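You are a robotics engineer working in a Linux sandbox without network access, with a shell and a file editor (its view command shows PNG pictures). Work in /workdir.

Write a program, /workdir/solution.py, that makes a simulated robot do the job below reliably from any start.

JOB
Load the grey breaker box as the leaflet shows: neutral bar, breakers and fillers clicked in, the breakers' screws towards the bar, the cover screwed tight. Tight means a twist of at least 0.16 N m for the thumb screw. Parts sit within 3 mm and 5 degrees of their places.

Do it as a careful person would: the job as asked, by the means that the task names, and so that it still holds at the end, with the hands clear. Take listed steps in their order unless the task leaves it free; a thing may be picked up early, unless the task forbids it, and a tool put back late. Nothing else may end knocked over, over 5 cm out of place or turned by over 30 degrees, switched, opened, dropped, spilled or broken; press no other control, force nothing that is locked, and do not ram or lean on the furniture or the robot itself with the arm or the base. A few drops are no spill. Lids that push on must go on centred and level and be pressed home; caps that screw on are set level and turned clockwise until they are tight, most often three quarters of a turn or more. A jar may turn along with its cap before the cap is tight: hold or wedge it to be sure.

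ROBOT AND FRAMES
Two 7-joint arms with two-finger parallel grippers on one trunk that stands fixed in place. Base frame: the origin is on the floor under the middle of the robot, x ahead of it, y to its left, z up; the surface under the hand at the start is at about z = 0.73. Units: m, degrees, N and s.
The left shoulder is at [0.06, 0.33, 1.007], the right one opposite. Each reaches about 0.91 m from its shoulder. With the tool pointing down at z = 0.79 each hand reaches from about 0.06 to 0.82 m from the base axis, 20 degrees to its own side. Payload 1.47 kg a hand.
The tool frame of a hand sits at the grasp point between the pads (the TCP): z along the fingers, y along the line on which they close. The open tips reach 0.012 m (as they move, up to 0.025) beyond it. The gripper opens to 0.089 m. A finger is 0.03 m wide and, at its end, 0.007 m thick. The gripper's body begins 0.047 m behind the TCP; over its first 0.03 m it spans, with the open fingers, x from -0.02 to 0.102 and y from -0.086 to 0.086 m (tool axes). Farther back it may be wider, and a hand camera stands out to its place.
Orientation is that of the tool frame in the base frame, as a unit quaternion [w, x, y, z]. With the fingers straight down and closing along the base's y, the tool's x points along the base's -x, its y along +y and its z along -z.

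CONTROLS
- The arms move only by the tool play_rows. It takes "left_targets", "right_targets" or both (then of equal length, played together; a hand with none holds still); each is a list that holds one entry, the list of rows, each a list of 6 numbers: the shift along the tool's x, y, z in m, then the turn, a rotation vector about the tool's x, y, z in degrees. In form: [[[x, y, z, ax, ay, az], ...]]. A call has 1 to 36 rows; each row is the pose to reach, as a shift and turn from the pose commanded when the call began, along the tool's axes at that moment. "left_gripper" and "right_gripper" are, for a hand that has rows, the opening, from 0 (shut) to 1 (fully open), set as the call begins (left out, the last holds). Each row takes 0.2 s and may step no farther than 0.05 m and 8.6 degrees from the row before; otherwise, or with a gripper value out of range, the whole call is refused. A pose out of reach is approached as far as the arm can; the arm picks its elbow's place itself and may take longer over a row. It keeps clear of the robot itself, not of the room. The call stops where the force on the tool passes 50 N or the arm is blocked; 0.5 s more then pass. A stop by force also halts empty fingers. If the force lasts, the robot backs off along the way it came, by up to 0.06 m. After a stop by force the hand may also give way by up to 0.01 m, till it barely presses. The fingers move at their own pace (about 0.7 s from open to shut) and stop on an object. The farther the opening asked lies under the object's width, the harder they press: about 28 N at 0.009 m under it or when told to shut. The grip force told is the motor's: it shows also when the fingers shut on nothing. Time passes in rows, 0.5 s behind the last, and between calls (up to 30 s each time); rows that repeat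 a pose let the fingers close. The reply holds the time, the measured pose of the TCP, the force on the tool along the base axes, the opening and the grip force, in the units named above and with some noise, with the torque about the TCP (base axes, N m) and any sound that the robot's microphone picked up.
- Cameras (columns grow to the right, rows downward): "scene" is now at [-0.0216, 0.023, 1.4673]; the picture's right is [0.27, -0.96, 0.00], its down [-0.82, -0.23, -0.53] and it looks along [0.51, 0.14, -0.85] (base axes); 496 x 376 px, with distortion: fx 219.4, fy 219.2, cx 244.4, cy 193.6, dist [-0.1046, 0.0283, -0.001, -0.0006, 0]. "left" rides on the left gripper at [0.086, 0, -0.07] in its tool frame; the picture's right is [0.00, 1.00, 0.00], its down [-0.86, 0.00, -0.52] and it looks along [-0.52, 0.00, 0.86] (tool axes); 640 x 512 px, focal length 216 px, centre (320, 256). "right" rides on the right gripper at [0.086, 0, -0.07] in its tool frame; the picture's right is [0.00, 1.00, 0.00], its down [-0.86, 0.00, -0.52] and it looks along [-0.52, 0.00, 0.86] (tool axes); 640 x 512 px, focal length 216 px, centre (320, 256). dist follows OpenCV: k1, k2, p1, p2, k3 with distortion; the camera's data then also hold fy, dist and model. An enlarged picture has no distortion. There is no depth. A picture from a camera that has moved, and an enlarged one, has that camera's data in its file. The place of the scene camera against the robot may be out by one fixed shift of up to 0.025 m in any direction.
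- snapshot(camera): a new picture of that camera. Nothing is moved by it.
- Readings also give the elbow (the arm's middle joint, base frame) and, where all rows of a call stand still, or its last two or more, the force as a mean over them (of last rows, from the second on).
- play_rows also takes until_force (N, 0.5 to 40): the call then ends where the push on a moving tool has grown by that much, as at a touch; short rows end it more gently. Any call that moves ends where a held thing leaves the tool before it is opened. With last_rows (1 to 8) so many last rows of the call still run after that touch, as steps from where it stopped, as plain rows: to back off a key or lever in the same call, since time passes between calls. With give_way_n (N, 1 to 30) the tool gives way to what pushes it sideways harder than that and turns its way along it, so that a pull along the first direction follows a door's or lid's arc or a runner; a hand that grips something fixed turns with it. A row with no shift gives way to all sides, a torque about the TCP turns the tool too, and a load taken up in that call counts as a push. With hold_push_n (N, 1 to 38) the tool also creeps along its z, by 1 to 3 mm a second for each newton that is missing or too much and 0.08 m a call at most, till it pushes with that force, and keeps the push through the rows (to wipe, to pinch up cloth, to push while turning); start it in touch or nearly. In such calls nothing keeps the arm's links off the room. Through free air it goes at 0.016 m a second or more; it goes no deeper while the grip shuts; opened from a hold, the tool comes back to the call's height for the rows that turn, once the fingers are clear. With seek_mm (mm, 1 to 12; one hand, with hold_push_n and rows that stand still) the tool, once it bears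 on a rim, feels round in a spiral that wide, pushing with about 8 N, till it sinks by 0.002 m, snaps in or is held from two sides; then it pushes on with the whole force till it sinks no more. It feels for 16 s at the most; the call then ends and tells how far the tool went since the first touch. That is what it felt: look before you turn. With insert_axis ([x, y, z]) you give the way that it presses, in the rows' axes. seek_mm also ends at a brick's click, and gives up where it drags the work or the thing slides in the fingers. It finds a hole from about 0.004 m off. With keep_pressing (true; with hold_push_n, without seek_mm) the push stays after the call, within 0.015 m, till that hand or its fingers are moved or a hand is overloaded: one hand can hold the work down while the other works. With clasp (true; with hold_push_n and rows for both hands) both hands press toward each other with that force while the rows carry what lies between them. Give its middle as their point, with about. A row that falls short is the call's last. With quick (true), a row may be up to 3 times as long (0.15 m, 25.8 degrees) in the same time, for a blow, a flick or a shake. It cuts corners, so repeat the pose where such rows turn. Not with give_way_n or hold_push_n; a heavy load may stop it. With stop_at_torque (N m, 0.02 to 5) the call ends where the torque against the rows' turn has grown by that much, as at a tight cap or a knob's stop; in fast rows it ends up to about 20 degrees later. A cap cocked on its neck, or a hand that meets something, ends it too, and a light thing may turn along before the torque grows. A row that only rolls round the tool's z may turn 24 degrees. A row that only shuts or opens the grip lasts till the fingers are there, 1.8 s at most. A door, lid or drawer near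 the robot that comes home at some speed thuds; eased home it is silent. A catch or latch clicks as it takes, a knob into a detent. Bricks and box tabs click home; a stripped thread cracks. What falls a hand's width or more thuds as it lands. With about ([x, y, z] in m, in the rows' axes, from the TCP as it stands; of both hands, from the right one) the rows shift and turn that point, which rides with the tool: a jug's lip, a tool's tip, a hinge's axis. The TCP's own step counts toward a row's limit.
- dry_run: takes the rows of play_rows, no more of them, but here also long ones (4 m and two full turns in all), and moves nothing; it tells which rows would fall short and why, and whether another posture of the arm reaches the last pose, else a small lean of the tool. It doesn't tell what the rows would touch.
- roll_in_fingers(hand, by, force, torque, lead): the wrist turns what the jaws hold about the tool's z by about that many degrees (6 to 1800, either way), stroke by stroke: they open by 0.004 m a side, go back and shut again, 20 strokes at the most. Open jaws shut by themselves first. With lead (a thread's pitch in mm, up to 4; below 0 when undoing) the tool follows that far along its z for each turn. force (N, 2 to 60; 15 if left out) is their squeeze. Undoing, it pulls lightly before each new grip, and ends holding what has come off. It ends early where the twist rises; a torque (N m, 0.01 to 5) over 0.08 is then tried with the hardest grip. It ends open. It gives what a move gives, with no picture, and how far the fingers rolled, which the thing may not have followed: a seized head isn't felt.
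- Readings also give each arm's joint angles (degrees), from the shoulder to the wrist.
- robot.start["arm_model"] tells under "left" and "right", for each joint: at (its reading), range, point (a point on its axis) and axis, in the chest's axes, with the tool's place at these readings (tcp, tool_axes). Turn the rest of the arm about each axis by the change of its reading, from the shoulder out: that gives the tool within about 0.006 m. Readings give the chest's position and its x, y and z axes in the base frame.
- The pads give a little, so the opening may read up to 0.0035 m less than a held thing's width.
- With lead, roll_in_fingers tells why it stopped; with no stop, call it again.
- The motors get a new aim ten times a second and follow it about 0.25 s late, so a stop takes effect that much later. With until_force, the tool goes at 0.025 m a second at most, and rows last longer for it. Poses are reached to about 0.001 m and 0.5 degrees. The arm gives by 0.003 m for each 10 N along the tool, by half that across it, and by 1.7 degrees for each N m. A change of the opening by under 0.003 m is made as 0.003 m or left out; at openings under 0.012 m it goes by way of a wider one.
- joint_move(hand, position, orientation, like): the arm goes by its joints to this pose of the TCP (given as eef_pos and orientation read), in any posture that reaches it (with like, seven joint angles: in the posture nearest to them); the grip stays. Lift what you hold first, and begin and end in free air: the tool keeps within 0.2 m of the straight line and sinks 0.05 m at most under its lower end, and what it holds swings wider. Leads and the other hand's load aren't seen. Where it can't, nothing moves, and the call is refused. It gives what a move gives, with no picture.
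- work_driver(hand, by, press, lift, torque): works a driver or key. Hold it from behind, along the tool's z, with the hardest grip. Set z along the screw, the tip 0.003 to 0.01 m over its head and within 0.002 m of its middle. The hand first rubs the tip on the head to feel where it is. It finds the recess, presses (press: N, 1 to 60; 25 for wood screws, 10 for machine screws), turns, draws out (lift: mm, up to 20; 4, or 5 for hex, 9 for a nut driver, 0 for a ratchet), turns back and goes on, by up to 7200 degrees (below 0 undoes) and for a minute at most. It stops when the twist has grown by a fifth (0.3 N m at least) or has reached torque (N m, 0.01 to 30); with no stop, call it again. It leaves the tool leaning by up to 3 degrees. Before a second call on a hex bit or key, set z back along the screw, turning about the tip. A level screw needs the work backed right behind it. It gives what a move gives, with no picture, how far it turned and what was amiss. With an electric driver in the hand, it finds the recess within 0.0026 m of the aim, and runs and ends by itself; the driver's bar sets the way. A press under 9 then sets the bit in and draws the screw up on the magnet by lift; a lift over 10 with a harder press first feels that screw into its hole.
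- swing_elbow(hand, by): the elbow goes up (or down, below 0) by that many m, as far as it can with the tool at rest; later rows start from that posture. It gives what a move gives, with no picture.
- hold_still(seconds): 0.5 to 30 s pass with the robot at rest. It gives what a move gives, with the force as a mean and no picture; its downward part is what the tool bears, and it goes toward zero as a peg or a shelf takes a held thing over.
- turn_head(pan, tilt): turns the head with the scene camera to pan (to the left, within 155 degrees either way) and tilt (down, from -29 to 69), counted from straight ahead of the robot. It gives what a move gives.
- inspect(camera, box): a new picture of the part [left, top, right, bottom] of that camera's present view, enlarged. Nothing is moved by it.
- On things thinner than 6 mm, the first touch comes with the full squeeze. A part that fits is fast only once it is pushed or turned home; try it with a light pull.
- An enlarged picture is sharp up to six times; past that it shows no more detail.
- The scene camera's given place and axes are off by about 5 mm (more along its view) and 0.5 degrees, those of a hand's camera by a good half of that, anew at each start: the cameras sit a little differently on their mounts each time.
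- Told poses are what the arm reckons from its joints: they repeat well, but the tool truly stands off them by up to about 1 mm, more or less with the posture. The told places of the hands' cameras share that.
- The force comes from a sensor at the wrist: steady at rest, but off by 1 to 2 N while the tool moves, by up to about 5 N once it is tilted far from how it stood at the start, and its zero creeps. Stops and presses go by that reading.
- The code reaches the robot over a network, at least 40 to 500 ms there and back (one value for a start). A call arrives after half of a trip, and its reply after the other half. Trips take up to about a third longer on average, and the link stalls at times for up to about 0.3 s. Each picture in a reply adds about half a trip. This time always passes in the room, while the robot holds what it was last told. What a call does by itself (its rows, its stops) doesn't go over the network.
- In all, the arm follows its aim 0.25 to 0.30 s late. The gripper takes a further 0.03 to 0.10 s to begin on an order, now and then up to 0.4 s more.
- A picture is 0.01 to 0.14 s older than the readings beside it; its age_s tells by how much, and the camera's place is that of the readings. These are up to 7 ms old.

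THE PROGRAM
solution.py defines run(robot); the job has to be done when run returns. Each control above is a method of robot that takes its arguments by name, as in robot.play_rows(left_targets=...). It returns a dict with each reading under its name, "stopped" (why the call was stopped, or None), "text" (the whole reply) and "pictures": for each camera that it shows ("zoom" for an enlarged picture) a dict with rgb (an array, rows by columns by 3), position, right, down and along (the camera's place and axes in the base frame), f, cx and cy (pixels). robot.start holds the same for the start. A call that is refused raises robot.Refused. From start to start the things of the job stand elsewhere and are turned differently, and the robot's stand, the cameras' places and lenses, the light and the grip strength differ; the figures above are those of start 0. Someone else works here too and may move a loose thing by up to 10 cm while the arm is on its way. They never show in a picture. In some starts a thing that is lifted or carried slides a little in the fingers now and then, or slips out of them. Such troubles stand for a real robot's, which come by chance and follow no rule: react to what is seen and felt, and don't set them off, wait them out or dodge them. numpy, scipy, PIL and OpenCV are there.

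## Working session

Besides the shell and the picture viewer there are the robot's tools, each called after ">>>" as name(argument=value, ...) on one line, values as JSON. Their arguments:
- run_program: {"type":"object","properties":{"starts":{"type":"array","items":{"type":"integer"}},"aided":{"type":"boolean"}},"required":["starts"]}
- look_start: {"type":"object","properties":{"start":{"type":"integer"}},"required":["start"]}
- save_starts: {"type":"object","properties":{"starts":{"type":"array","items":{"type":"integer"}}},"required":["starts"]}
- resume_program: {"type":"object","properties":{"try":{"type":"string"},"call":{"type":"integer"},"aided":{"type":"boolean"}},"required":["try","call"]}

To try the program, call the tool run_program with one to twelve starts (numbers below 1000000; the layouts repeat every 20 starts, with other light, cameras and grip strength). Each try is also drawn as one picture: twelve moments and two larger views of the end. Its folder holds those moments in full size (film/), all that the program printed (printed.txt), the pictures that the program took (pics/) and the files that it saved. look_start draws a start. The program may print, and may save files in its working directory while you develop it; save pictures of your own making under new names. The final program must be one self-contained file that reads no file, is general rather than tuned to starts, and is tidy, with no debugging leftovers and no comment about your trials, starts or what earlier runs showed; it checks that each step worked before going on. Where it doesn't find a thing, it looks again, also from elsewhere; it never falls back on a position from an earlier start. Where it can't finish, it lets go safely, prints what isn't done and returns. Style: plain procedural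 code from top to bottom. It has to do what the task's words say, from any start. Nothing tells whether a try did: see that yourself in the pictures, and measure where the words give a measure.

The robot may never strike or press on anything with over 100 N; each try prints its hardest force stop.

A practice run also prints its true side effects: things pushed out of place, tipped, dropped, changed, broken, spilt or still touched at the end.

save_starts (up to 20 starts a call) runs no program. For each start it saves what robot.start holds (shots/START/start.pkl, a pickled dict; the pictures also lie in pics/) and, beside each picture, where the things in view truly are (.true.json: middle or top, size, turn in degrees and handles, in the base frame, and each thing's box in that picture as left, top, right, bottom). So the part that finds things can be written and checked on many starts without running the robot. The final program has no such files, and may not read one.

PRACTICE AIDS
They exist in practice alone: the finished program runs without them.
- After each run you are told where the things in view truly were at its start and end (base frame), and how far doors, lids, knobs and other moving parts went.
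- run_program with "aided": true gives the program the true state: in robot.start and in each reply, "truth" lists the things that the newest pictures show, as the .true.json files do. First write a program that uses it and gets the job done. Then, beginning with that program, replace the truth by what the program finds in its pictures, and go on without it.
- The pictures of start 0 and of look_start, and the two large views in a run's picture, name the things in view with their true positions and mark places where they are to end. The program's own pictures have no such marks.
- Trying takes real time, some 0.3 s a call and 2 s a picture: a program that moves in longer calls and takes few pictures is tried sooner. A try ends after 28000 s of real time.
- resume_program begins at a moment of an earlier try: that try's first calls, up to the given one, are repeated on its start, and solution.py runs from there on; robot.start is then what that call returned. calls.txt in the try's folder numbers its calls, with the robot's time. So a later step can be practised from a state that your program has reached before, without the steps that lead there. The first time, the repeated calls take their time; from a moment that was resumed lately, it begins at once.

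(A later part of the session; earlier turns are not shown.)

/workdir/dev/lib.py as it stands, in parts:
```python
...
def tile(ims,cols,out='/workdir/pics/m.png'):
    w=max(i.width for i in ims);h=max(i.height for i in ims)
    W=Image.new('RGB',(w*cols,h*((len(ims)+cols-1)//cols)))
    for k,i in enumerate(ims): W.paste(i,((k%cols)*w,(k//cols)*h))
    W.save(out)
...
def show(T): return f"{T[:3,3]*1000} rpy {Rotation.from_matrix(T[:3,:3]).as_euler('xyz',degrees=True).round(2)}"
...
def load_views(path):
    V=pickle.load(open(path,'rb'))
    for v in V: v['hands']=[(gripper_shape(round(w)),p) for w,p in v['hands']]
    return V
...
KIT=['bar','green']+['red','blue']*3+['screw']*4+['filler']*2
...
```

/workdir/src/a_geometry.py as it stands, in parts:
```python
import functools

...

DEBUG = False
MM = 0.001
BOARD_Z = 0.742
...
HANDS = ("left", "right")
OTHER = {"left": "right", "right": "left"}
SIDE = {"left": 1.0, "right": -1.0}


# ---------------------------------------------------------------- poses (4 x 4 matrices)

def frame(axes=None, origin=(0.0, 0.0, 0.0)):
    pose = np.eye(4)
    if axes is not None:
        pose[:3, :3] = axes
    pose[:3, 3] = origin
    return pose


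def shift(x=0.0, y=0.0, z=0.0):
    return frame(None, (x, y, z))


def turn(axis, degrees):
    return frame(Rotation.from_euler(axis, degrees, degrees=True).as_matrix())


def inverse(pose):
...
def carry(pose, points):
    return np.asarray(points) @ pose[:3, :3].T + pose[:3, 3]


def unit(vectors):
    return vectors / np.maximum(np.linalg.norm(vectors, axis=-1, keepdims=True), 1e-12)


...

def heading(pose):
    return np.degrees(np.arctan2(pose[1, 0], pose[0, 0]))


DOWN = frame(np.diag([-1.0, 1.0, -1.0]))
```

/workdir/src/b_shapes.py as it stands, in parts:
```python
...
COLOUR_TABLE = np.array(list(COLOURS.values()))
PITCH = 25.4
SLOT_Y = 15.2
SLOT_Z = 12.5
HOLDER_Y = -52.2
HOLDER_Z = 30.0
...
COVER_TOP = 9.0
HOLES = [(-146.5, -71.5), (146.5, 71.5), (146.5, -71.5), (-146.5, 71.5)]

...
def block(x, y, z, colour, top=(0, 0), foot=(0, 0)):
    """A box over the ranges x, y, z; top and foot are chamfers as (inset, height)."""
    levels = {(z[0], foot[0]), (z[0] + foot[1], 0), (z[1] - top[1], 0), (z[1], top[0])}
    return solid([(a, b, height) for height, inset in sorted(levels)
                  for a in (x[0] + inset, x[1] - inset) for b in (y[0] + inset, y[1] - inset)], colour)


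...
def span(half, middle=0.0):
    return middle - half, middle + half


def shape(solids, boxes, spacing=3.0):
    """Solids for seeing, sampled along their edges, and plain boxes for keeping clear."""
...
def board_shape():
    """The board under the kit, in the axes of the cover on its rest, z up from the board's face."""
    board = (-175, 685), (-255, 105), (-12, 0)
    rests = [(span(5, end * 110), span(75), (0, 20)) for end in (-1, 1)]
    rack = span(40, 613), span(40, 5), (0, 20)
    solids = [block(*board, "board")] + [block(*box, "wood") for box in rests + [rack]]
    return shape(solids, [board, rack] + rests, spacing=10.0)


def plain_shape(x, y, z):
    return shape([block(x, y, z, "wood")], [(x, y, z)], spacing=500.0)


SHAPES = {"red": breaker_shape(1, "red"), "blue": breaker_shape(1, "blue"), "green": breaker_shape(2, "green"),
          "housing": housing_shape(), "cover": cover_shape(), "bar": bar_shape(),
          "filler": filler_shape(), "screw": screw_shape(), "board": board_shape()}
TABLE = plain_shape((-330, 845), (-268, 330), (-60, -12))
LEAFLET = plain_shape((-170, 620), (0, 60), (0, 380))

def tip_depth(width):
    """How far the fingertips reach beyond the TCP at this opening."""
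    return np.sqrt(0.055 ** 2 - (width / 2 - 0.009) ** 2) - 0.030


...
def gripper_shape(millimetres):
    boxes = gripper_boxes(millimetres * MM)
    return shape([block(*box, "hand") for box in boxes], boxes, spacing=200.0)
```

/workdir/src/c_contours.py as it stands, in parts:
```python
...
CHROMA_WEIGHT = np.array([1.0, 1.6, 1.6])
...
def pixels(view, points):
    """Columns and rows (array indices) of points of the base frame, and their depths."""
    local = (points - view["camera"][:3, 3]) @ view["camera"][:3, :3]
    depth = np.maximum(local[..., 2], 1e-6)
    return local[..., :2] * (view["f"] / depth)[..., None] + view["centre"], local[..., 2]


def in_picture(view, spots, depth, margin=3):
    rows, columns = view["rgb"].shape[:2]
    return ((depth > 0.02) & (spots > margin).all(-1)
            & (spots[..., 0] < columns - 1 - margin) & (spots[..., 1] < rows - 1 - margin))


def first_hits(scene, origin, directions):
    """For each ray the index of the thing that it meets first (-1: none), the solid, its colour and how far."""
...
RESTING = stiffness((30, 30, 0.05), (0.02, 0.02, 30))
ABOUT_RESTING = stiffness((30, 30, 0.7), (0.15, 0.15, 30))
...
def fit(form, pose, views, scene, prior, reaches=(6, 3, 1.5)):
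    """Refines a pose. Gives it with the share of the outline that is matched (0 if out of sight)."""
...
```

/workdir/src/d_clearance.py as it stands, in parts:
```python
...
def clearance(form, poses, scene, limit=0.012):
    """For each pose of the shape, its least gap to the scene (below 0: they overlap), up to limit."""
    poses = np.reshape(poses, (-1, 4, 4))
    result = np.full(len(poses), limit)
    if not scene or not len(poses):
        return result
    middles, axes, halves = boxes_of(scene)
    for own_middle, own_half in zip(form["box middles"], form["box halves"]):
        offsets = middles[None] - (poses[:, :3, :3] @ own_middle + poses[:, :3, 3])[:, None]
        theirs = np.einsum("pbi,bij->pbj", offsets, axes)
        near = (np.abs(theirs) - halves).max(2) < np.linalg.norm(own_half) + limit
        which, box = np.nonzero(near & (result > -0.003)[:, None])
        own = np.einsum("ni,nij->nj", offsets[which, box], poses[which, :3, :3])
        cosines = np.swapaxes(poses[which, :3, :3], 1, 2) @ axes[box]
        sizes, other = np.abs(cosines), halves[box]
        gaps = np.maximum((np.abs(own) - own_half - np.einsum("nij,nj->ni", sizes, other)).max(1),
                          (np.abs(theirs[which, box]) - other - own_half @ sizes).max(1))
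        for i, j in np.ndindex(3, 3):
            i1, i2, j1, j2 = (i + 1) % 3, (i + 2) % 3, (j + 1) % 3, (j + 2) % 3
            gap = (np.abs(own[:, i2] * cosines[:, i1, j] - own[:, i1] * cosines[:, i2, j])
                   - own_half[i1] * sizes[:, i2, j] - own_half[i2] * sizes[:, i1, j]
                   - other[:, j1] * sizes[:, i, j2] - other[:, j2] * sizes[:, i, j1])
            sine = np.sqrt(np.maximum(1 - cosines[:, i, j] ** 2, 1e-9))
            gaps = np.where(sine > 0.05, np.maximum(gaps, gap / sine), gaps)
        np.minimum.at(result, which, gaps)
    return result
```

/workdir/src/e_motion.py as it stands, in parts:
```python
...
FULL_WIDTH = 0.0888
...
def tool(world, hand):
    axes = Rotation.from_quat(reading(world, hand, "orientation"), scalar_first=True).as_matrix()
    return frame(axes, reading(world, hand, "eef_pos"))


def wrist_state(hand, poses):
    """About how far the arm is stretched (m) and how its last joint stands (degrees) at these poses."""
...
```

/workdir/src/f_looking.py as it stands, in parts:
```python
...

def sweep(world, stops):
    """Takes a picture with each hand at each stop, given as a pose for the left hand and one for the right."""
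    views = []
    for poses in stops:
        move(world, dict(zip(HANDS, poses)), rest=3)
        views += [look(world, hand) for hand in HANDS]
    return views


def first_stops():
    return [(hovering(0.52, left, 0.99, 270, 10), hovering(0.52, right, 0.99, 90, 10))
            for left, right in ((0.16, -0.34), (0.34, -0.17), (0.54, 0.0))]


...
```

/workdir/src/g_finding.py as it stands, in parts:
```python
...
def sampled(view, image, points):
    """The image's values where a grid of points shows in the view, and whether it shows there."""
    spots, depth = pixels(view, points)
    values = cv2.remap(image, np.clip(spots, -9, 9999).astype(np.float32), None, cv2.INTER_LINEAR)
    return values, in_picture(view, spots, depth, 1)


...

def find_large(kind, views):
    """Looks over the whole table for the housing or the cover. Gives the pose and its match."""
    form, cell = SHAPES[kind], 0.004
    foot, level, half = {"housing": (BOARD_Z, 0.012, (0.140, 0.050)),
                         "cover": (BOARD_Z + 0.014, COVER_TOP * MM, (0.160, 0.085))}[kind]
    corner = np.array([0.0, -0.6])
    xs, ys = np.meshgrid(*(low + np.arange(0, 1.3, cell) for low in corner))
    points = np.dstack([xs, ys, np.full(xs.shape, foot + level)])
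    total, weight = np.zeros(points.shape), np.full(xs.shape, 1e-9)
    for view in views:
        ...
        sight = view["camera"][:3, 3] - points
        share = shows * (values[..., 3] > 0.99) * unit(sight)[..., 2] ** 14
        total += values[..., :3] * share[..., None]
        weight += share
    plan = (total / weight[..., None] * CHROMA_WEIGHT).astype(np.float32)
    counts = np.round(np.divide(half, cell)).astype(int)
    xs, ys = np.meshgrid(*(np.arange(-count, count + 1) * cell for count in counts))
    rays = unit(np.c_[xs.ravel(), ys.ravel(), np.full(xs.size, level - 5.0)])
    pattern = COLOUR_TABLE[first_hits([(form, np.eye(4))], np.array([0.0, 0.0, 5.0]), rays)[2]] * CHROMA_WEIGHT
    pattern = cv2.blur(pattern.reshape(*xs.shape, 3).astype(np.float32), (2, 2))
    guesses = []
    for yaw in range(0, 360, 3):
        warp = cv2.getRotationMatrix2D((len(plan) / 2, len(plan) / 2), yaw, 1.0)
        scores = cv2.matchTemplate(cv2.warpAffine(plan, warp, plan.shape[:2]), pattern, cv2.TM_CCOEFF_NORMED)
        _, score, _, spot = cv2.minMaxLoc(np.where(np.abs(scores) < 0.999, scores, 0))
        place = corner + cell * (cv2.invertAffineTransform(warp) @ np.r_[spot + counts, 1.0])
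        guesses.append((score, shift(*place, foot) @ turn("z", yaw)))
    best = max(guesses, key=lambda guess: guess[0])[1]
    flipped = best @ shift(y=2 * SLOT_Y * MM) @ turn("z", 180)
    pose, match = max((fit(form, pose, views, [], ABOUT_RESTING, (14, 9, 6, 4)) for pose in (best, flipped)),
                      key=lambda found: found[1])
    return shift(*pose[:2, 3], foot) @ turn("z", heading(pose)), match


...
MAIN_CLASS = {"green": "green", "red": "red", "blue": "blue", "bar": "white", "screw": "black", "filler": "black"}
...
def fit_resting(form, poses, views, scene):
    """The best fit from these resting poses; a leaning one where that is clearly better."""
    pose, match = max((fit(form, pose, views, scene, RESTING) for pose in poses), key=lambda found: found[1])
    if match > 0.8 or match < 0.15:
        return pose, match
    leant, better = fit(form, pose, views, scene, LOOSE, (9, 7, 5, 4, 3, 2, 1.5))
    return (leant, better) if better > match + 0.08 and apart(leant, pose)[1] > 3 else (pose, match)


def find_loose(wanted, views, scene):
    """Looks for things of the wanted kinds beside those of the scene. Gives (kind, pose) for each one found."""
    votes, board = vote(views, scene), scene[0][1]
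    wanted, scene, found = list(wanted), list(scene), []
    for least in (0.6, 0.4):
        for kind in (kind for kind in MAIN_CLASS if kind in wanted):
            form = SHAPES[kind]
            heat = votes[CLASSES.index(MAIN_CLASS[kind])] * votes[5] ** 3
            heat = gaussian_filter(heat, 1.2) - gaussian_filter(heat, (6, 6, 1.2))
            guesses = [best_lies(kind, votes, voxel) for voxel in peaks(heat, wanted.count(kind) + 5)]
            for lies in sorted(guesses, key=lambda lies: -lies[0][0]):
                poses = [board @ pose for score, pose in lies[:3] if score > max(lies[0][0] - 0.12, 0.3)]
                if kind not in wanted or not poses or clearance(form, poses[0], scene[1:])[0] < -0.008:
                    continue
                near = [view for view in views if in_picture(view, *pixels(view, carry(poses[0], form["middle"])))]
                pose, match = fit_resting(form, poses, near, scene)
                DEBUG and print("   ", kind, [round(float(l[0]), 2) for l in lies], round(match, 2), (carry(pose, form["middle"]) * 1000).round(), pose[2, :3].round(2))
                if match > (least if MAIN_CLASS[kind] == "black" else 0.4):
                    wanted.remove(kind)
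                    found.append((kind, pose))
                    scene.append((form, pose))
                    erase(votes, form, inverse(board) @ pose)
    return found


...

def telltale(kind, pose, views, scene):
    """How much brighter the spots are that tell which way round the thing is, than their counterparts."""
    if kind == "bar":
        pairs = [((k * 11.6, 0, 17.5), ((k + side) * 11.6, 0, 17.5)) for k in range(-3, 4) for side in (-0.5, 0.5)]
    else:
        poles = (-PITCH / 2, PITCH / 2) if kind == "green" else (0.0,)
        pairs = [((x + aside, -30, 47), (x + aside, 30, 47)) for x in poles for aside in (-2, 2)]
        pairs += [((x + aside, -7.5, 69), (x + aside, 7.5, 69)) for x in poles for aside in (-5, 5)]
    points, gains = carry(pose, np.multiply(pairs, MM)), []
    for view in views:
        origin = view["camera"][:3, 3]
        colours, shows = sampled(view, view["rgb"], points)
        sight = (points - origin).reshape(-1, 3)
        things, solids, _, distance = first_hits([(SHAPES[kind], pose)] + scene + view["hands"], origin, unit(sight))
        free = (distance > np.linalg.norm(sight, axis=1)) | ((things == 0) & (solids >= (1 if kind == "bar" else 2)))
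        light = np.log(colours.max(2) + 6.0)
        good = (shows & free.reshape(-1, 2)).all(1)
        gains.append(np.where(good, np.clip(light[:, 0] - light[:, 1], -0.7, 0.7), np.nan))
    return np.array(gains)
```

```bash
cd /workdir
python - <<'E'
import re
s=open('src/g_finding.py').read()
s=re.sub(r'.*DEBUG and.*\n','',s)
s=s[:s.index('def telltale')]+'''def brightness(kind, pose, points, view, scene):
    """The log brightness at points (mm) of a thing; nan where something other than its small features hides them."""
    points, origin = carry(pose, np.multiply(points, MM)), view["camera"][:3, 3]
    colours, shows = sampled(view, view["rgb"], points)
    sight = (points - origin).reshape(-1, 3)
    things, solids, _, distance = first_hits([(SHAPES[kind], pose)] + scene + view["hands"], origin, unit(sight))
    free = (distance > np.linalg.norm(sight, axis=1)) | ((things == 0) & (solids >= (1 if kind == "bar" else 2)))
    return np.where(shows & free.reshape(shows.shape), np.log(colours.max(2) + 6.0), np.nan)


def telltale(kind, pose, view, scene):
    """How much the view speaks for the thing being this way round, by its screws and its toggle."""
    if kind == "bar":
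        along = np.arange(-46.4, 46.3, 0.725)
        light = brightness(kind, pose, [[(x, y, 17.3) for x in along] for y in (-2, 0, 2)], view, scene)
        light = light[np.isfinite(light).mean(1) > 0.6]
        if not len(light):
            return 0.0
        wave = np.nan_to_num(light - np.nanmean(light, 1, keepdims=True)) * np.exp(2j * np.pi * along / 11.6)
        return 10 * abs(wave.mean()) - 0.2
    poles = (-PITCH / 2, PITCH / 2) if kind == "green" else (0.0,)
    pairs = [((x + aside, -30, 47), (x + aside, 30, 47)) for x in poles for aside in (-2, 2)]
    pairs += [((x + aside, -7.5, 69), (x + aside, 7.5, 69)) for x in poles for aside in (-5, 5)]
    light = brightness(kind, pose, pairs, view, scene)
    return np.nan_to_num(np.clip(light[:, 0] - light[:, 1], -0.7, 0.7)).mean()


def right_way_round(kind, pose, views, scene, margin):
    """The pose, or its look-alike half a turn on where the views speak for that by more than margin."""
    if kind == "bar":
        other = pose @ shift(z=0.016) @ turn("x", 180)
    elif kind in BREAKERS:
        other = pose @ turn("z", 180)
    else:
        return pose
    gain = sum(telltale(kind, other, view, scene) - telltale(kind, pose, view, scene) for view in views)
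    return other if gain > margin else pose
'''
s=s.replace('''                near = [view for view in views if in_picture(view, *pixels(view, carry(poses[0], form["middle"])))]
''','''                if kind == "bar":
                    poses = [pose @ shift(x=along) for pose in poses for along in (-0.01, 0.0, 0.01)]
                near = [view for view in views if in_picture(view, *pixels(view, carry(poses[0], form["middle"])))]
''')
s=s.replace('''    if match > 0.8 or match < 0.15:''','''    if match > 0.8 or match < 0.15 or form is SHAPES["bar"] and match > 0.6:''')
s=s.replace('''def find_large(kind, views):
    """Looks over the whole table for the housing or the cover. Gives the pose and its match."""''','''def find_large(kind, views, fittings=()):
    """Looks over the whole table for the housing or the cover. Gives the pose and its match.

    fittings are the (shape, pose) pairs that ride on it, in its own frame.
    """''')
s=s.replace('''    pattern = COLOUR_TABLE[first_hits([(form, np.eye(4))], np.array([0.0, 0.0, 5.0]), rays)[2]] * CHROMA_WEIGHT''','''    colours = first_hits([(form, np.eye(4)), *fittings], np.array([0.0, 0.0, 5.0]), rays)[2]
    pattern = COLOUR_TABLE[colours] * CHROMA_WEIGHT''')
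s=s.replace('''    pose, match = max((fit(form, pose, views, [], ABOUT_RESTING, (14, 9, 6, 4)) for pose in (best, flipped)),
                      key=lambda found: found[1])''','''    pose, match = max((fit(form, pose, views, [(part, pose @ seat) for part, seat in fittings], ABOUT_RESTING,
                           (14, 9, 6, 4)) for pose in (best, flipped)), key=lambda found: found[1])''')
open('src/g_finding.py','w').write(s)
s=open('src/a_geometry.py').read().replace('DEBUG = False\n','')
s=s.replace('''SIDE = {"left": 1.0, "right": -1.0}
''','''SIDE = {"left": 1.0, "right": -1.0}
BREAKERS = ("green", "red", "blue")


class Mishap(Exception):
    """A step did not go as planned."""
''')
s=s.replace('''def heading(pose):''','''def placed(pose, x=0.0, y=0.0, z=0.0):
    """The pose shifted along its own axes, in mm."""
    return pose @ shift(x * MM, y * MM, z * MM)


def heading(pose):''')
open('src/a_geometry.py','w').write(s)
s=open('src/b_shapes.py').read()
s=s.replace('''    return shape(solids, [board, rack] + rests, spacing=10.0)''','''    return shape(solids, [rack] + rests, spacing=10.0)''')
s=s.replace('''def plain_shape(x, y, z):
    return shape([block(x, y, z, "wood")], [(x, y, z)], spacing=500.0)''','''def plain_shape(*boxes):
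    return shape([block(*box, "wood") for box in boxes], boxes, spacing=500.0)''')
s=s.replace('''TABLE = plain_shape((-330, 845), (-268, 330), (-60, -12))
LEAFLET = plain_shape((-170, 620), (0, 60), (0, 380))''','''GROUND = plain_shape(BOARD, ((-330, 845), (-268, 330), (-60, -12)))
LEAFLET = plain_shape(((-170, 620), (0, 60), (0, 380)))''')
s=s.replace('''    board = (-175, 685), (-255, 105), (-12, 0)
''','').replace('block(*board, "board")','block(*BOARD, "board")')
s=s.replace('''HOLES = [''','''BOARD = (-175, 685), (-255, 105), (-12, 0)
HOLES = [''')
open('src/b_shapes.py','w').write(s)
s=open('src/f_looking.py').read()
s=s[:s.index('def sweep')]+s[s.index('def first_stops'):]
open('src/f_looking.py','w').write(s)
E
cat > src/h_world.py <<'E'


# ---------------------------------------------------------------- what is known about the things

def new_thing(kind, pose=None):
    """state is "loose", "lost", "seated" (in or on the housing) or the hand that holds it."""
    return {"kind": kind, "pose": pose, "state": "lost" if pose is None else "loose"}


def pose_of(world, thing):
    if thing["state"] in HANDS:
        return tool(world, thing["state"]) @ inverse(thing["grip"])
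    return world["housing"]["pose"] @ thing["seat"] if thing["state"] == "seated" else thing["pose"]


def middle_of(world, thing):
    return carry(pose_of(world, thing), SHAPES[thing["kind"]]["middle"])


def in_state(world, *states):
    return [thing for thing in world["things"] if thing["state"] in states]


def shapes_of(world, things, *without):
    return [(SHAPES[thing["kind"]], pose_of(world, thing)) for thing in things
            if thing["state"] != "lost" and not any(thing is other for other in without)]


def scene_of(world, *without):
    """The board and all things whose place is known, as (shape, pose) pairs."""
    return [(SHAPES["board"], world["board"])] + shapes_of(world, world["things"], *without)


def small_loose(world):
    return [thing for thing in in_state(world, "loose") if thing["kind"] in MAIN_CLASS]


def fixtures(world, *without):
    """What the hands must keep clear of, but for the small loose things."""
    large = [thing for thing in in_state(world, "loose") if thing["kind"] not in MAIN_CLASS]
    return ([(GROUND, world["board"]), (SHAPES["board"], world["board"]), (LEAFLET, world["leaflet"])]
            + shapes_of(world, large + in_state(world, "seated"), *without))
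E
cat > src/i_grasps.py <<'E'


# ---------------------------------------------------------------- ways of holding the things

OPEN_BY = 0.012
AXES = {"x": np.array([1.0, 0, 0]), "y": np.array([0, 1.0, 0]), "z": np.array([0, 0, 1.0])}


def family(closing, between, approaches, depth, laterals, tilts, cost=0.0, seats=False):
    """Grasps that close along an axis between two faces (mm), with the fingertips at depth along the approach.

    laterals are places along the third axis, tilts are turns about the closing axis.
    Those that are upright can seat the thing if seats is set.
    """
    found = []
    for name in approaches.split():
        approach = AXES[name[1]] * (1 if name[0] == "+" else -1)
        across = np.abs(np.cross(approach, AXES[closing]))
        width = (between[1] - between[0]) * MM
        for lateral, tilt, side in itertools.product(laterals, np.radians(tilts), (1, -1)):
            tip = AXES[closing] * np.mean(between) + across * lateral + approach * (depth - 15 * abs(np.sin(tilt)))
            y, z = side * AXES[closing], approach * np.cos(tilt) + across * np.sin(tilt)
            found.append((frame(np.c_[np.cross(y, z), y, z], tip * MM - z * tip_depth(width)), width,
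                          cost + abs(tilt), seats and tilt == 0))
    return found


def breaker_grasps(half):
    depth = half - 3 if half < 20 else 6
    return (family("y", span(22), "-z", -48.5, (-4, 4), (-20, 0, 20), seats=True)
            + family("y", span(37.5), "+x -x", depth, (15, 24), (-30, -15, 0, 15, 30))
            + family("y", span(22), "+x -x", depth, (63,), (0, -20), 1.5)
            + family("z", (0, 63.2), "+x -x", depth, (-17,), (0, 20), 1.0)
            + family("z", (0, 45), "+x -x", depth, (40,), (0, -20), 2.0)
            + family("x", span(half), "-z", -38, (-10, 10), (-20, 0, 20), 0.5)
            + family("x", span(half), "+y -y", -15, (16, 28), (0, 25), 0.5))


@functools.cache
def grasps(name):
    """The tool's poses in the thing's frame, the widths, the costs and which of them can seat it."""
    if name in BREAKERS:
        found = breaker_grasps(25.1 if name == "green" else 12.4)
    elif name == "bar":
        found = (family("y", span(5), "-z", -5, (-12, 0, 12), (0,), seats=True)
                 + family("z", (0, 17), "+y -y", 3.5, (-36, -20, 20, 36), (-30, -15, 0, 15, 30))
                 + family("y", span(5), "+z", 14, (-36, 36), (-30, 0, 30), 0.5)
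                 + family("y", span(5), "-z", -4, (-36, 36), (-30, 0, 30), 0.5))
    elif name == "filler":
        found = (family("y", span(13.9), "-z", -19.5, (0,), (-25, 0, 25), seats=True)
                 + family("x", span(7), "-z", -13, (0,), (-25, 0, 25), 0.5)
                 + family("y", span(26.9), "+x -x", 7, (-1, 6), (-20, 0, 20), 1.0)
                 + family("y", span(26.9), "+z", 12, (0,), (-30, 0, 30), 1.0)
                 + family("x", span(12.2), "+y -y", -10, (-1,), (0, 30), 1.0))
    elif name == "screw":
        found = (family("y", span(11.45), "-z", -14.5, (0,), (0,), seats=True)
                 + family("y", span(2.8), "+x", 6, (-5,), (0, 30), 1.0)
                 + family("y", span(2.8), "+z", 10, (0,), (-45, 0), 1.0))
        found = [(turn("z", yaw) @ pose, *rest) for pose, *rest in found for yaw in range(0, 180, 30)]
    elif name == "housing":
        found = [grasp for wall in ((-85, -81.5), (81.5, 85))
                 for grasp in family("y", wall, "-z", -44, (0,), (-20, 0, 20))]
    elif name == "cover":
        found = family("y", (SLOT_Y + 23, 89), "-z", -1.2, (0,), (0,))
    else:
        found = family("y", span(25), "-z", -11, (-149, 149), range(-40, 41, 10))
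    return tuple(np.array(column) for column in zip(*found))


def opened(width):
    return min(width + OPEN_BY, FULL_WIDTH)


def gripper_gaps(poses, widths, scene, limit=0.012):
    """The clearance of the gripper at each pose, at the opening given for it."""
    sizes, gaps = np.round(np.asarray(widths) / MM).astype(int), np.zeros(len(poses))
    for size in np.unique(sizes):
        gaps[sizes == size] = clearance(gripper_shape(int(size)), poses[sizes == size], scene, limit)
    return gaps


def crowding(gaps, least, ample=0.010):
    return np.where(gaps < least, np.inf, 3 * np.clip((ample - gaps) / (ample - least), 0, 1) ** 2)


def strain(world, hand, poses):
    """What it costs to have the tool at these poses; infinite where it cannot go."""
    stretch, roll = wrist_state(hand, poses)
    cost = 15 * np.maximum(stretch - 0.56, 0) + np.maximum(np.abs(roll) - 100, 0) / 35
    for barred in world["barred"][hand]:
        near = np.linalg.norm(poses[..., :3, 3] - barred[:3, 3], axis=-1) < 0.04
        alike = (poses[..., :3, :3] * barred[:3, :3]).sum((-1, -2)) > 2.93
        cost = np.where(near & alike, np.inf, cost)
    return np.where(stretch > 0.645, np.inf, cost)


def backed_off(poses):
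    """Where the tool waits and looks before it goes in for a grasp."""
    return poses @ shift(z=-0.105)


def working_costs(world, hand, poses, widths, fixed, loose, extra=()):
    """The costs of closing or opening the fingers at these poses, with the ways in and out."""
    cost = np.where(poses[:, 2, 2] > -0.72, np.inf, 2 * (1 + poses[:, 2, 2]))
    cost += np.max([strain(world, hand, place) for place in (poses, backed_off(poses), shift(z=0.085) @ poses,
                                                             *(poses @ step for step in extra))], 0)
    wide = np.minimum(widths + OPEN_BY, FULL_WIDTH)
    checks = [(poses, widths), (poses, wide), *((poses @ step, wide) for step in extra)]
    checks += [(poses @ shift(z=-back), wide) for back in (0.02, 0.05)]
    checks += [(shift(z=up) @ poses, wide) for up in (0.02, 0.05)]
    gaps = np.full(len(poses), 0.012)
    for places, openings in checks:
        live = np.isfinite(cost) & (gaps >= 0.003)
        gaps[live] = np.min([gaps[live], gripper_gaps(places[live], openings[live], fixed) + 0.0022,
                             gripper_gaps(places[live], openings[live], loose)], 0)
    return cost + crowding(gaps, 0.003)


def meeting_poses(world, hand, own, others):
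    """Poses of a thing in the air at which both hands lean in alike, one with its own grasp, one with the others."""
    middle, between = unit(own[:3, 2] + others[:, :3, 2]), unit(own[:3, 2] - others[:, :3, 2])
    wanted = np.c_[(0.0, 0.0, -1.0), (0.0, -SIDE[hand], 0.0), (-SIDE[hand], 0.0, 0.0)]
    axes = wanted @ np.stack([middle, between, np.cross(middle, between)], 1)
    poses = np.tile(np.eye(4), (len(others), 1, 1))
    poses[:, :3, :3] = axes
    poses[:, :3, 3] = world["meeting"] - np.einsum("nij,nj->ni", axes, (own[:3, 3] + others[:, :3, 3]) / 2)
    return poses


def meeting_costs(world, hand, own, width, table):
    """The costs of a handover between a hand with its own grasp and the other hand with each grasp."""
    others, widths, costs, _ = table
    cosines = others[:, :3, 2] @ own[:3, 2]
    poses = meeting_poses(world, hand, own, others)
    cost = np.where(np.abs(cosines) > 0.72, np.inf, 2.0 + costs + np.abs(cosines))
    cost += strain(world, hand, poses @ own) + strain(world, OTHER[hand], poses @ others)
    live = np.isfinite(cost)
    gaps = gripper_gaps(others[live], np.minimum(widths[live] + OPEN_BY, FULL_WIDTH),
                        [(gripper_shape(round(opened(width) / MM)), own)], 0.016)
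    cost[live] += crowding(gaps, 0.005, 0.016)
    return cost


def table_for(thing):
    """The thing's grasps; if it is held, the grip as it is comes last."""
    table = grasps(thing["kind"])
    if thing["state"] not in HANDS:
        return table
    last = thing["grip"], thing["width"], 0.0, thing["seats"]
    return tuple(np.concatenate([column, [entry]]) for column, entry in zip(table, last))


def cheapest(costs, count):
    return [index for index in np.argsort(costs)[:count] if np.isfinite(costs[index])]


def plan(world, thing, goals, seating, ignored=()):
    """The cheapest way to bring a thing to one of the goals, by up to two handovers.

    Gives the cost, the (hand, grasp) pairs in their order and the goal.
    """
    table = poses, widths, costs, seats = table_for(thing)
    fixed, loose = fixtures(world, thing), shapes_of(world, small_loose(world), thing, *ignored)
    strokes = [turn("z", -50), turn("z", 50)] if thing["kind"] == "screw" and seating else []
    usable = np.flatnonzero(seats | (not seating))
    begin, end, chosen = {}, {}, {}
    for hand in HANDS:
        begin[hand], end[hand] = np.full((2, len(poses)), np.inf)
        if thing["state"] == hand:
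            begin[hand][-1] = 0.0
        elif thing["state"] == "loose":
            begin[hand] = costs + working_costs(world, hand, thing["pose"] @ poses, widths, fixed, loose)
        there = (np.array(goals)[:, None] @ poses[usable]).reshape(-1, 4, 4)
        each = working_costs(world, hand, there, np.tile(widths[usable], len(goals)), fixed, loose, strokes)
        each = each.reshape(len(goals), -1) + 0.02 * np.arange(len(goals))[:, None]
        chosen[hand] = np.zeros(len(poses), int)
        end[hand][usable], chosen[hand][usable] = each.min(0), each.argmin(0)
    options = [(begin[hand][k] + end[hand][k], [(hand, k)]) for hand in HANDS
               for k in cheapest(begin[hand] + end[hand], 1)]
    for hand in HANDS if thing["kind"] in MAIN_CLASS and not (options and thing["state"] in HANDS) else ():
        firsts, lasts = cheapest(begin[hand], 16), cheapest(end[hand], 6)
        rows = {k: meeting_costs(world, hand, poses[k], widths[k], table) for k in firsts + lasts if firsts}
        for first in firsts:
            so_far = begin[hand][first] + rows[first]
            options += [((so_far + end[OTHER[hand]])[k], [(hand, first), (OTHER[hand], k)])
                        for k in cheapest(so_far + end[OTHER[hand]], 1)]
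            options += [((so_far + rows[last])[k] + end[hand][last], [(hand, first), (OTHER[hand], k), (hand, last)])
                        for last in lasts for k in cheapest(so_far + rows[last], 1)]
    if not options:
        return np.inf, [], None
    cost, steps = min(options, key=lambda option: option[0])
    return cost, steps, goals[chosen[steps[-1][0]][steps[-1][1]]]


def free_places(world, thing, lies, reserved=(), count=5):
    """Poses in which the thing can be set down, in one of the given lies; the handiest first."""
    form, board = SHAPES[thing["kind"]], world["board"]
    spots = [(x, y, 0.0) for x in np.arange(-0.12, 0.64, 0.015) for y in np.arange(-0.20, 0.05, 0.015)]
    if thing["kind"] in MAIN_CLASS:
        spots += [(x, y, -0.012) for x in (-0.26, 0.77) for y in np.arange(-0.19, 0.05, 0.03)]
    spots = carry(board, spots)
    poses = np.array([[shift(*spot) @ lie for lie in lies] for spot in spots])
    scene = fixtures(world, thing)[1:] + shapes_of(world, small_loose(world), thing) + list(reserved)
    gaps = clearance(form, poses, scene, 0.035).reshape(poses.shape[:2])
    hovers = np.array([shift(*spot) @ shift(z=0.06) @ DOWN for spot in spots])
    stretch = np.max([wrist_state(hand, hovers)[0] for hand in HANDS], 0)
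    cost = 100 * (0.035 - gaps.mean(1)) + 12 * np.maximum(stretch - 0.5, 0)
    cost[gaps.max(1) < 0.010] = np.inf
    places = []
    for _ in range(count):
        for best in cheapest(cost, 1):
            places += list(poses[best][gaps[best] >= max(0.010, gaps[best].max() - 0.012)])
            cost[np.linalg.norm(spots - spots[best], axis=1) < 0.05] = np.inf
    return places
E
sed -i 's/^import functools$/import functools\nimport itertools/' src/a_geometry.py
cat >> dev/lib.py <<'E'
def offline_world(s):
    M,F=pickle.load(open(f'/workdir/runs/013_start{s}/found.pkl','rb'))
    w={'things':[new_thing(k,p) for k,p in F],'barred':{h:[] for h in HANDS}}
    w['housing'],w['cover']=w['things'][:2]; B=w['board']=shift(z=-.014)@F[1][1]
    far=carry(inverse(B)@F[0][1],SHAPES['housing']['corners'])[:,1].max()
    w['leaflet']=B@shift(y=max(.12,far),z=-.012)@turn('x',-27); w['meeting']=np.array([.40,.03,.93])
    return w
E
cat > dev/t15.py <<'E'
exec(open('/workdir/dev/lib.py').read())
for k in KIT[:3]+['filler','screw']:
    g=grasps(k); c=gripper_gaps(g[0],g[1]+0.004,[(SHAPES[k],np.eye(4))]); print(k,len(c),(c<0.0015).sum(),[(i,round(c[i]*1000,1)) for i in np.flatnonzero(c<0.0015)][:12])
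for s in map(int,sys.argv[1:]):
    w=offline_world(s); H=w['housing']['pose']
    if s%20 in (5,12):
        w['housing']['pose']=shift(x=-(.125 if s%20==5 else .065))@H; H=w['housing']['pose']
    for kind,slot in [('bar',0),('green',.5),('red',2),('blue',3),('red',4),('red',6),('blue',7),('blue',8)]:
        seats=[placed(np.eye(4),0,HOLDER_Y,HOLDER_Z)@turn('z',a) for a in (0,180)] if kind=='bar' else [placed(np.eye(4),(slot-4.5)*PITCH,SLOT_Y,SLOT_Z)]
        t0=time.time(); res=[(plan(w,t,[H@x for x in seats],True),t) for t in in_state(w,'loose') if t['kind']==kind]
        (c,steps,goal),t=min(res,key=lambda r:r[0][0])
        print(s,kind,[round(float(r[0][0]),1) for r in res],[(h[0],int(k)) for h,k in steps],round(time.time()-t0,1), '' if steps else round(plan(w,t,[H@x for x in seats],True,small_loose(w))[0],1))
        t.update(state='seated',seat=seats[0])
E
python dev/t15.py 22 25 30 31 32 34 39
```

```text
bar 110 0 []
green 104 0 []
red 104 0 []
filler 50 0 []
screw 60 32 [(np.int64(1), np.float64(-2.2)), (np.int64(2), np.float64(-2.2)), (np.int64(4), np.float64(-2.2)), (np.int64(5), np.float64(-2.2)), (np.int64(7), np.float64(-2.2)), (np.int64(8), np.float64(-2.2)), (np.int64(10), np.float64(-2.2)), (np.int64(11), np.float64(-2.2)), (np.int64(13), np.float64(0.9)), (np.int64(14), np.float64(0.9)), (np.int64(16), np.float64(0.9)), (np.int64(17), np.float64(0.9))]
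22 bar [5.3] [('l', 78), ('r', 1)] 0.3 
22 green [4.0] [('l', 36), ('r', 8)] 0.6 
22 red [8.2, 2.7, 3.0] [('l', 9)] 1.6 
22 blue [6.3, 3.0, 2.9] [('l', 9)] 1.9 
22 red [8.2, 3.1] [('l', 8)] 1.0 
22 red [6.0] [('r', 35), ('l', 3)] 0.3 
22 blue [6.4, 3.0] [('r', 9)] 1.3 
22 blue [6.4] [('l', 36), ('r', 8)] 0.6 
25 bar [6.5] [('l', 78), ('r', 1)] 0.2 
25 green [2.6] [('l', 38), ('r', 3)] 0.4 
25 red [9.0, 6.2, 2.3] [('r', 9)] 1.4 
25 blue [inf, 7.7, 7.3] [('l', 37), ('r', 9)] 0.9 
25 red [8.7, 6.6] [('l', 38), ('r', 9)] 0.7 
25 red [6.2] [('r', 46), ('l', 8)] 0.3 
25 blue [inf, 7.2] [('l', 38), ('r', 9)] 0.5 
25 blue [inf] [] 0.1 inf
30 bar [3.7] [('l', 51), ('r', 5)] 0.2 
30 green [3.8] [('r', 38), ('l', 3)] 0.5 
30 red [6.1, 3.0, 2.1] [('l', 9)] 1.8 
30 blue [4.6, 3.1, 3.0] [('l', 9)] 1.8 
30 red [6.1, 3.1] [('l', 8)] 1.1 
30 red [4.2] [('r', 38), ('l', 3)] 0.5 
30 blue [5.1, 3.0] [('r', 9)] 1.2 
30 blue [5.3] [('r', 38), ('l', 9)] 0.6 
31 bar [6.1] [('l', 51), ('r', 5)] 0.2 
31 green [3.4] [('l', 36), ('r', 8)] 0.5 
31 red [6.2, 6.5, 3.1] [('l', 8)] 1.6 
31 blue [6.0, 2.1, 2.1] [('l', 9)] 1.9 
31 red [6.2, 6.5] [('r', 38), ('l', 9)] 1.0 
31 red [4.4] [('l', 36), ('r', 2)] 0.6 
31 blue [6.4, 2.1] [('r', 8)] 1.2 
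31 blue [6.7] [('r', 38), ('l', 9)] 0.6 
32 bar [inf] [] 0.1 inf
32 green [3.2] [('l', 36), ('r', 3)] 0.2 
32 red [7.0, 2.3, 2.3] [('r', 9)] 1.5 
32 blue [2.4, 3.4, 2.4] [('r', 9)] 2.0 
32 red [7.3, 2.6] [('r', 9)] 1.0 
32 red [5.5] [('l', 47), ('r', 3)] 0.4 
32 blue [2.4, 3.3] [('l', 8)] 1.3 
32 blue [3.1] [('l', 8)] 0.7 
34 bar [6.1] [('l', 51), ('r', 5)] 0.2 
34 green [4.7] [('l', 37), ('r', 8)] 0.4 
34 red [11.0, 6.1, 2.9] [('l', 8)] 1.5 
34 blue [6.4, 2.1, 2.1] [('l', 9)] 1.9 
34 red [11.0, 6.1] [('r', 38), ('l', 9)] 0.8 
34 red [8.9] [('l', 59), ('r', 88), ('l', 3)] 0.2 
34 blue [6.4, 2.1] [('l', 9)] 1.2 
34 blue [6.4] [('r', 37), ('l', 9)] 0.6 
39 bar [5.7] [('l', 78), ('r', 1)] 0.3 
39 green [2.6] [('l', 36), ('r', 3)] 0.5 
39 red [6.1, 7.8, 2.1] [('r', 9)] 1.4 
39 blue [2.1, 2.9, 2.1] [('r', 9)] 2.0 
39 red [6.1, 6.0] [('l', 38), ('r', 9)] 0.9 
39 red [4.0] [('l', 38), ('r', 3)] 0.4 
39 blue [2.1, 3.2] [('r', 9)] 1.3 
39 blue [3.2] [('l', 9)] 0.7 
```

```bash
cd /workdir && cat > dev/t16.py <<'E'
exec(open('/workdir/dev/lib.py').read())
w=offline_world(32); t=[t for t in w['things'] if t['kind']=='bar'][0]
print(show(t['pose']),show(w['cover']['pose']))
P,W,C,S=grasps('bar')
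for lo in (shapes_of(w,small_loose(w),t),[]):
    c=working_costs(w,'left',t['pose']@P,W,fixtures(w),lo); print([(int(i),round(float(c[i]),1),(P[i,:3,3]*1000).round().tolist(),P[i,:3,2].round(1).tolist()) for i in np.flatnonzero(np.isfinite(c))])
V=load_views('runs/013_start32/log.pkl'); tile([Image.fromarray(V[i]['rgb']) for i in (6,16)],2)
E
python dev/t16.py
```

```text
[470.4548 455.3589 747.0056] rpy [  90.     -0.   -160.86] [643.0361 348.1896 755.9788] rpy [ -0.     0.   -89.15]
[(54, 5.1, [-48.0, 26.0, 8.0], [0.5, -0.9, 0.0]), (66, 4.5, [32.0, 26.0, 8.0], [-0.5, -0.9, -0.0]), (67, 2.7, [32.0, 26.0, 8.0], [-0.5, -0.9, -0.0]), (68, 4.4, [26.0, 25.0, 8.0], [-0.3, -1.0, -0.0]), (69, 2.6, [26.0, 25.0, 8.0], [-0.3, -1.0, -0.0]), (76, 4.5, [48.0, 26.0, 8.0], [-0.5, -0.9, -0.0]), (77, 2.7, [48.0, 26.0, 8.0], [-0.5, -0.9, -0.0]), (78, 4.3, [42.0, 25.0, 8.0], [-0.3, -1.0, -0.0]), (79, 2.5, [42.0, 25.0, 8.0], [-0.3, -1.0, -0.0]), (80, 4.3, [36.0, 21.0, 8.0], [0.0, -1.0, 0.0]), (81, 2.5, [36.0, 21.0, 8.0], [0.0, -1.0, 0.0])]
[(46, 4.5, [-24.0, 26.0, 8.0], [-0.5, -0.9, -0.0]), (47, 2.7, [-24.0, 26.0, 8.0], [-0.5, -0.9, -0.0]), (48, 4.3, [-30.0, 25.0, 8.0], [-0.3, -1.0, -0.0]), (49, 2.5, [-30.0, 25.0, 8.0], [-0.3, -1.0, -0.0]), (50, 4.2, [-36.0, 21.0, 8.0], [0.0, -1.0, 0.0]), (51, 2.4, [-36.0, 21.0, 8.0], [0.0, -1.0, 0.0]), (52, 4.3, [-42.0, 25.0, 8.0], [0.3, -1.0, 0.0]), (53, 2.5, [-42.0, 25.0, 8.0], [0.3, -1.0, 0.0]), (54, 5.1, [-48.0, 26.0, 8.0], [0.5, -0.9, 0.0]), (56, 4.5, [-8.0, 26.0, 8.0], [-0.5, -0.9, -0.0]), (57, 2.7, [-8.0, 26.0, 8.0], [-0.5, -0.9, -0.0]), (58, 4.3, [-14.0, 25.0, 8.0], [-0.3, -1.0, -0.0]), (59, 2.5, [-14.0, 25.0, 8.0], [-0.3, -1.0, -0.0]), (60, 4.2, [-20.0, 21.0, 8.0], [0.0, -1.0, 0.0]), (61, 2.4, [-20.0, 21.0, 8.0], [0.0, -1.0, 0.0]), (62, 4.3, [-26.0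, 25.0, 8.0], [0.3, -1.0, 0.0]), (63, 2.5, [-26.0, 25.0, 8.0], [0.3, -1.0, 0.0]), (64, 4.8, [-32.0, 26.0, 8.0], [0.5, -0.9, 0.0]), (66, 4.5, [32.0, 26.0, 8.0], [-0.5, -0.9, -0.0]), (67, 2.7, [32.0, 26.0, 8.0], [-0.5, -0.9, -0.0]), (68, 4.3, [26.0, 25.0, 8.0], [-0.3, -1.0, -0.0]), (69, 2.5, [26.0, 25.0, 8.0], [-0.3, -1.0, -0.0]), (70, 4.2, [20.0, 21.0, 8.0], [0.0, -1.0, 0.0]), (71, 2.4, [20.0, 21.0, 8.0], [0.0, -1.0, 0.0]), (72, 4.3, [14.0, 25.0, 8.0], [0.3, -1.0, 0.0]), (73, 2.5, [14.0, 25.0, 8.0], [0.3, -1.0, 0.0]), (74, 4.5, [8.0, 26.0, 8.0], [0.5, -0.9, 0.0]), (75, 2.7, [8.0, 26.0, 8.0], [0.5, -0.9, 0.0]), (76, 4.5, [48.0, 26.0, 8.0], [-0.5, -0.9, -0.0]), (77, 2.7, [48.0, 26.0, 8.0], [-0.5, -0.9, -0.0]), (78, 4.3, [42.0, 25.0, 8.0], [-0.3, -1.0, -0.0]), (79, 2.5, [42.0, 25.0, 8.0], [-0.3, -1.0, -0.0]), (80, 4.2, [36.0, 21.0, 8.0], [0.0, -1.0, 0.0]), (81, 2.4, [36.0, 21.0, 8.0], [0.0, -1.0, 0.0]), (82, 4.3, [30.0, 25.0, 8.0], [0.3, -1.0, 0.0]), (83, 2.5, [30.0, 25.0, 8.0], [0.3, -1.0, 0.0]), (84, 4.5, [24.0, 26.0, 8.0], [0.5, -0.9, 0.0]), (85, 2.7, [24.0, 26.0, 8.0], [0.5, -0.9, 0.0])]
```

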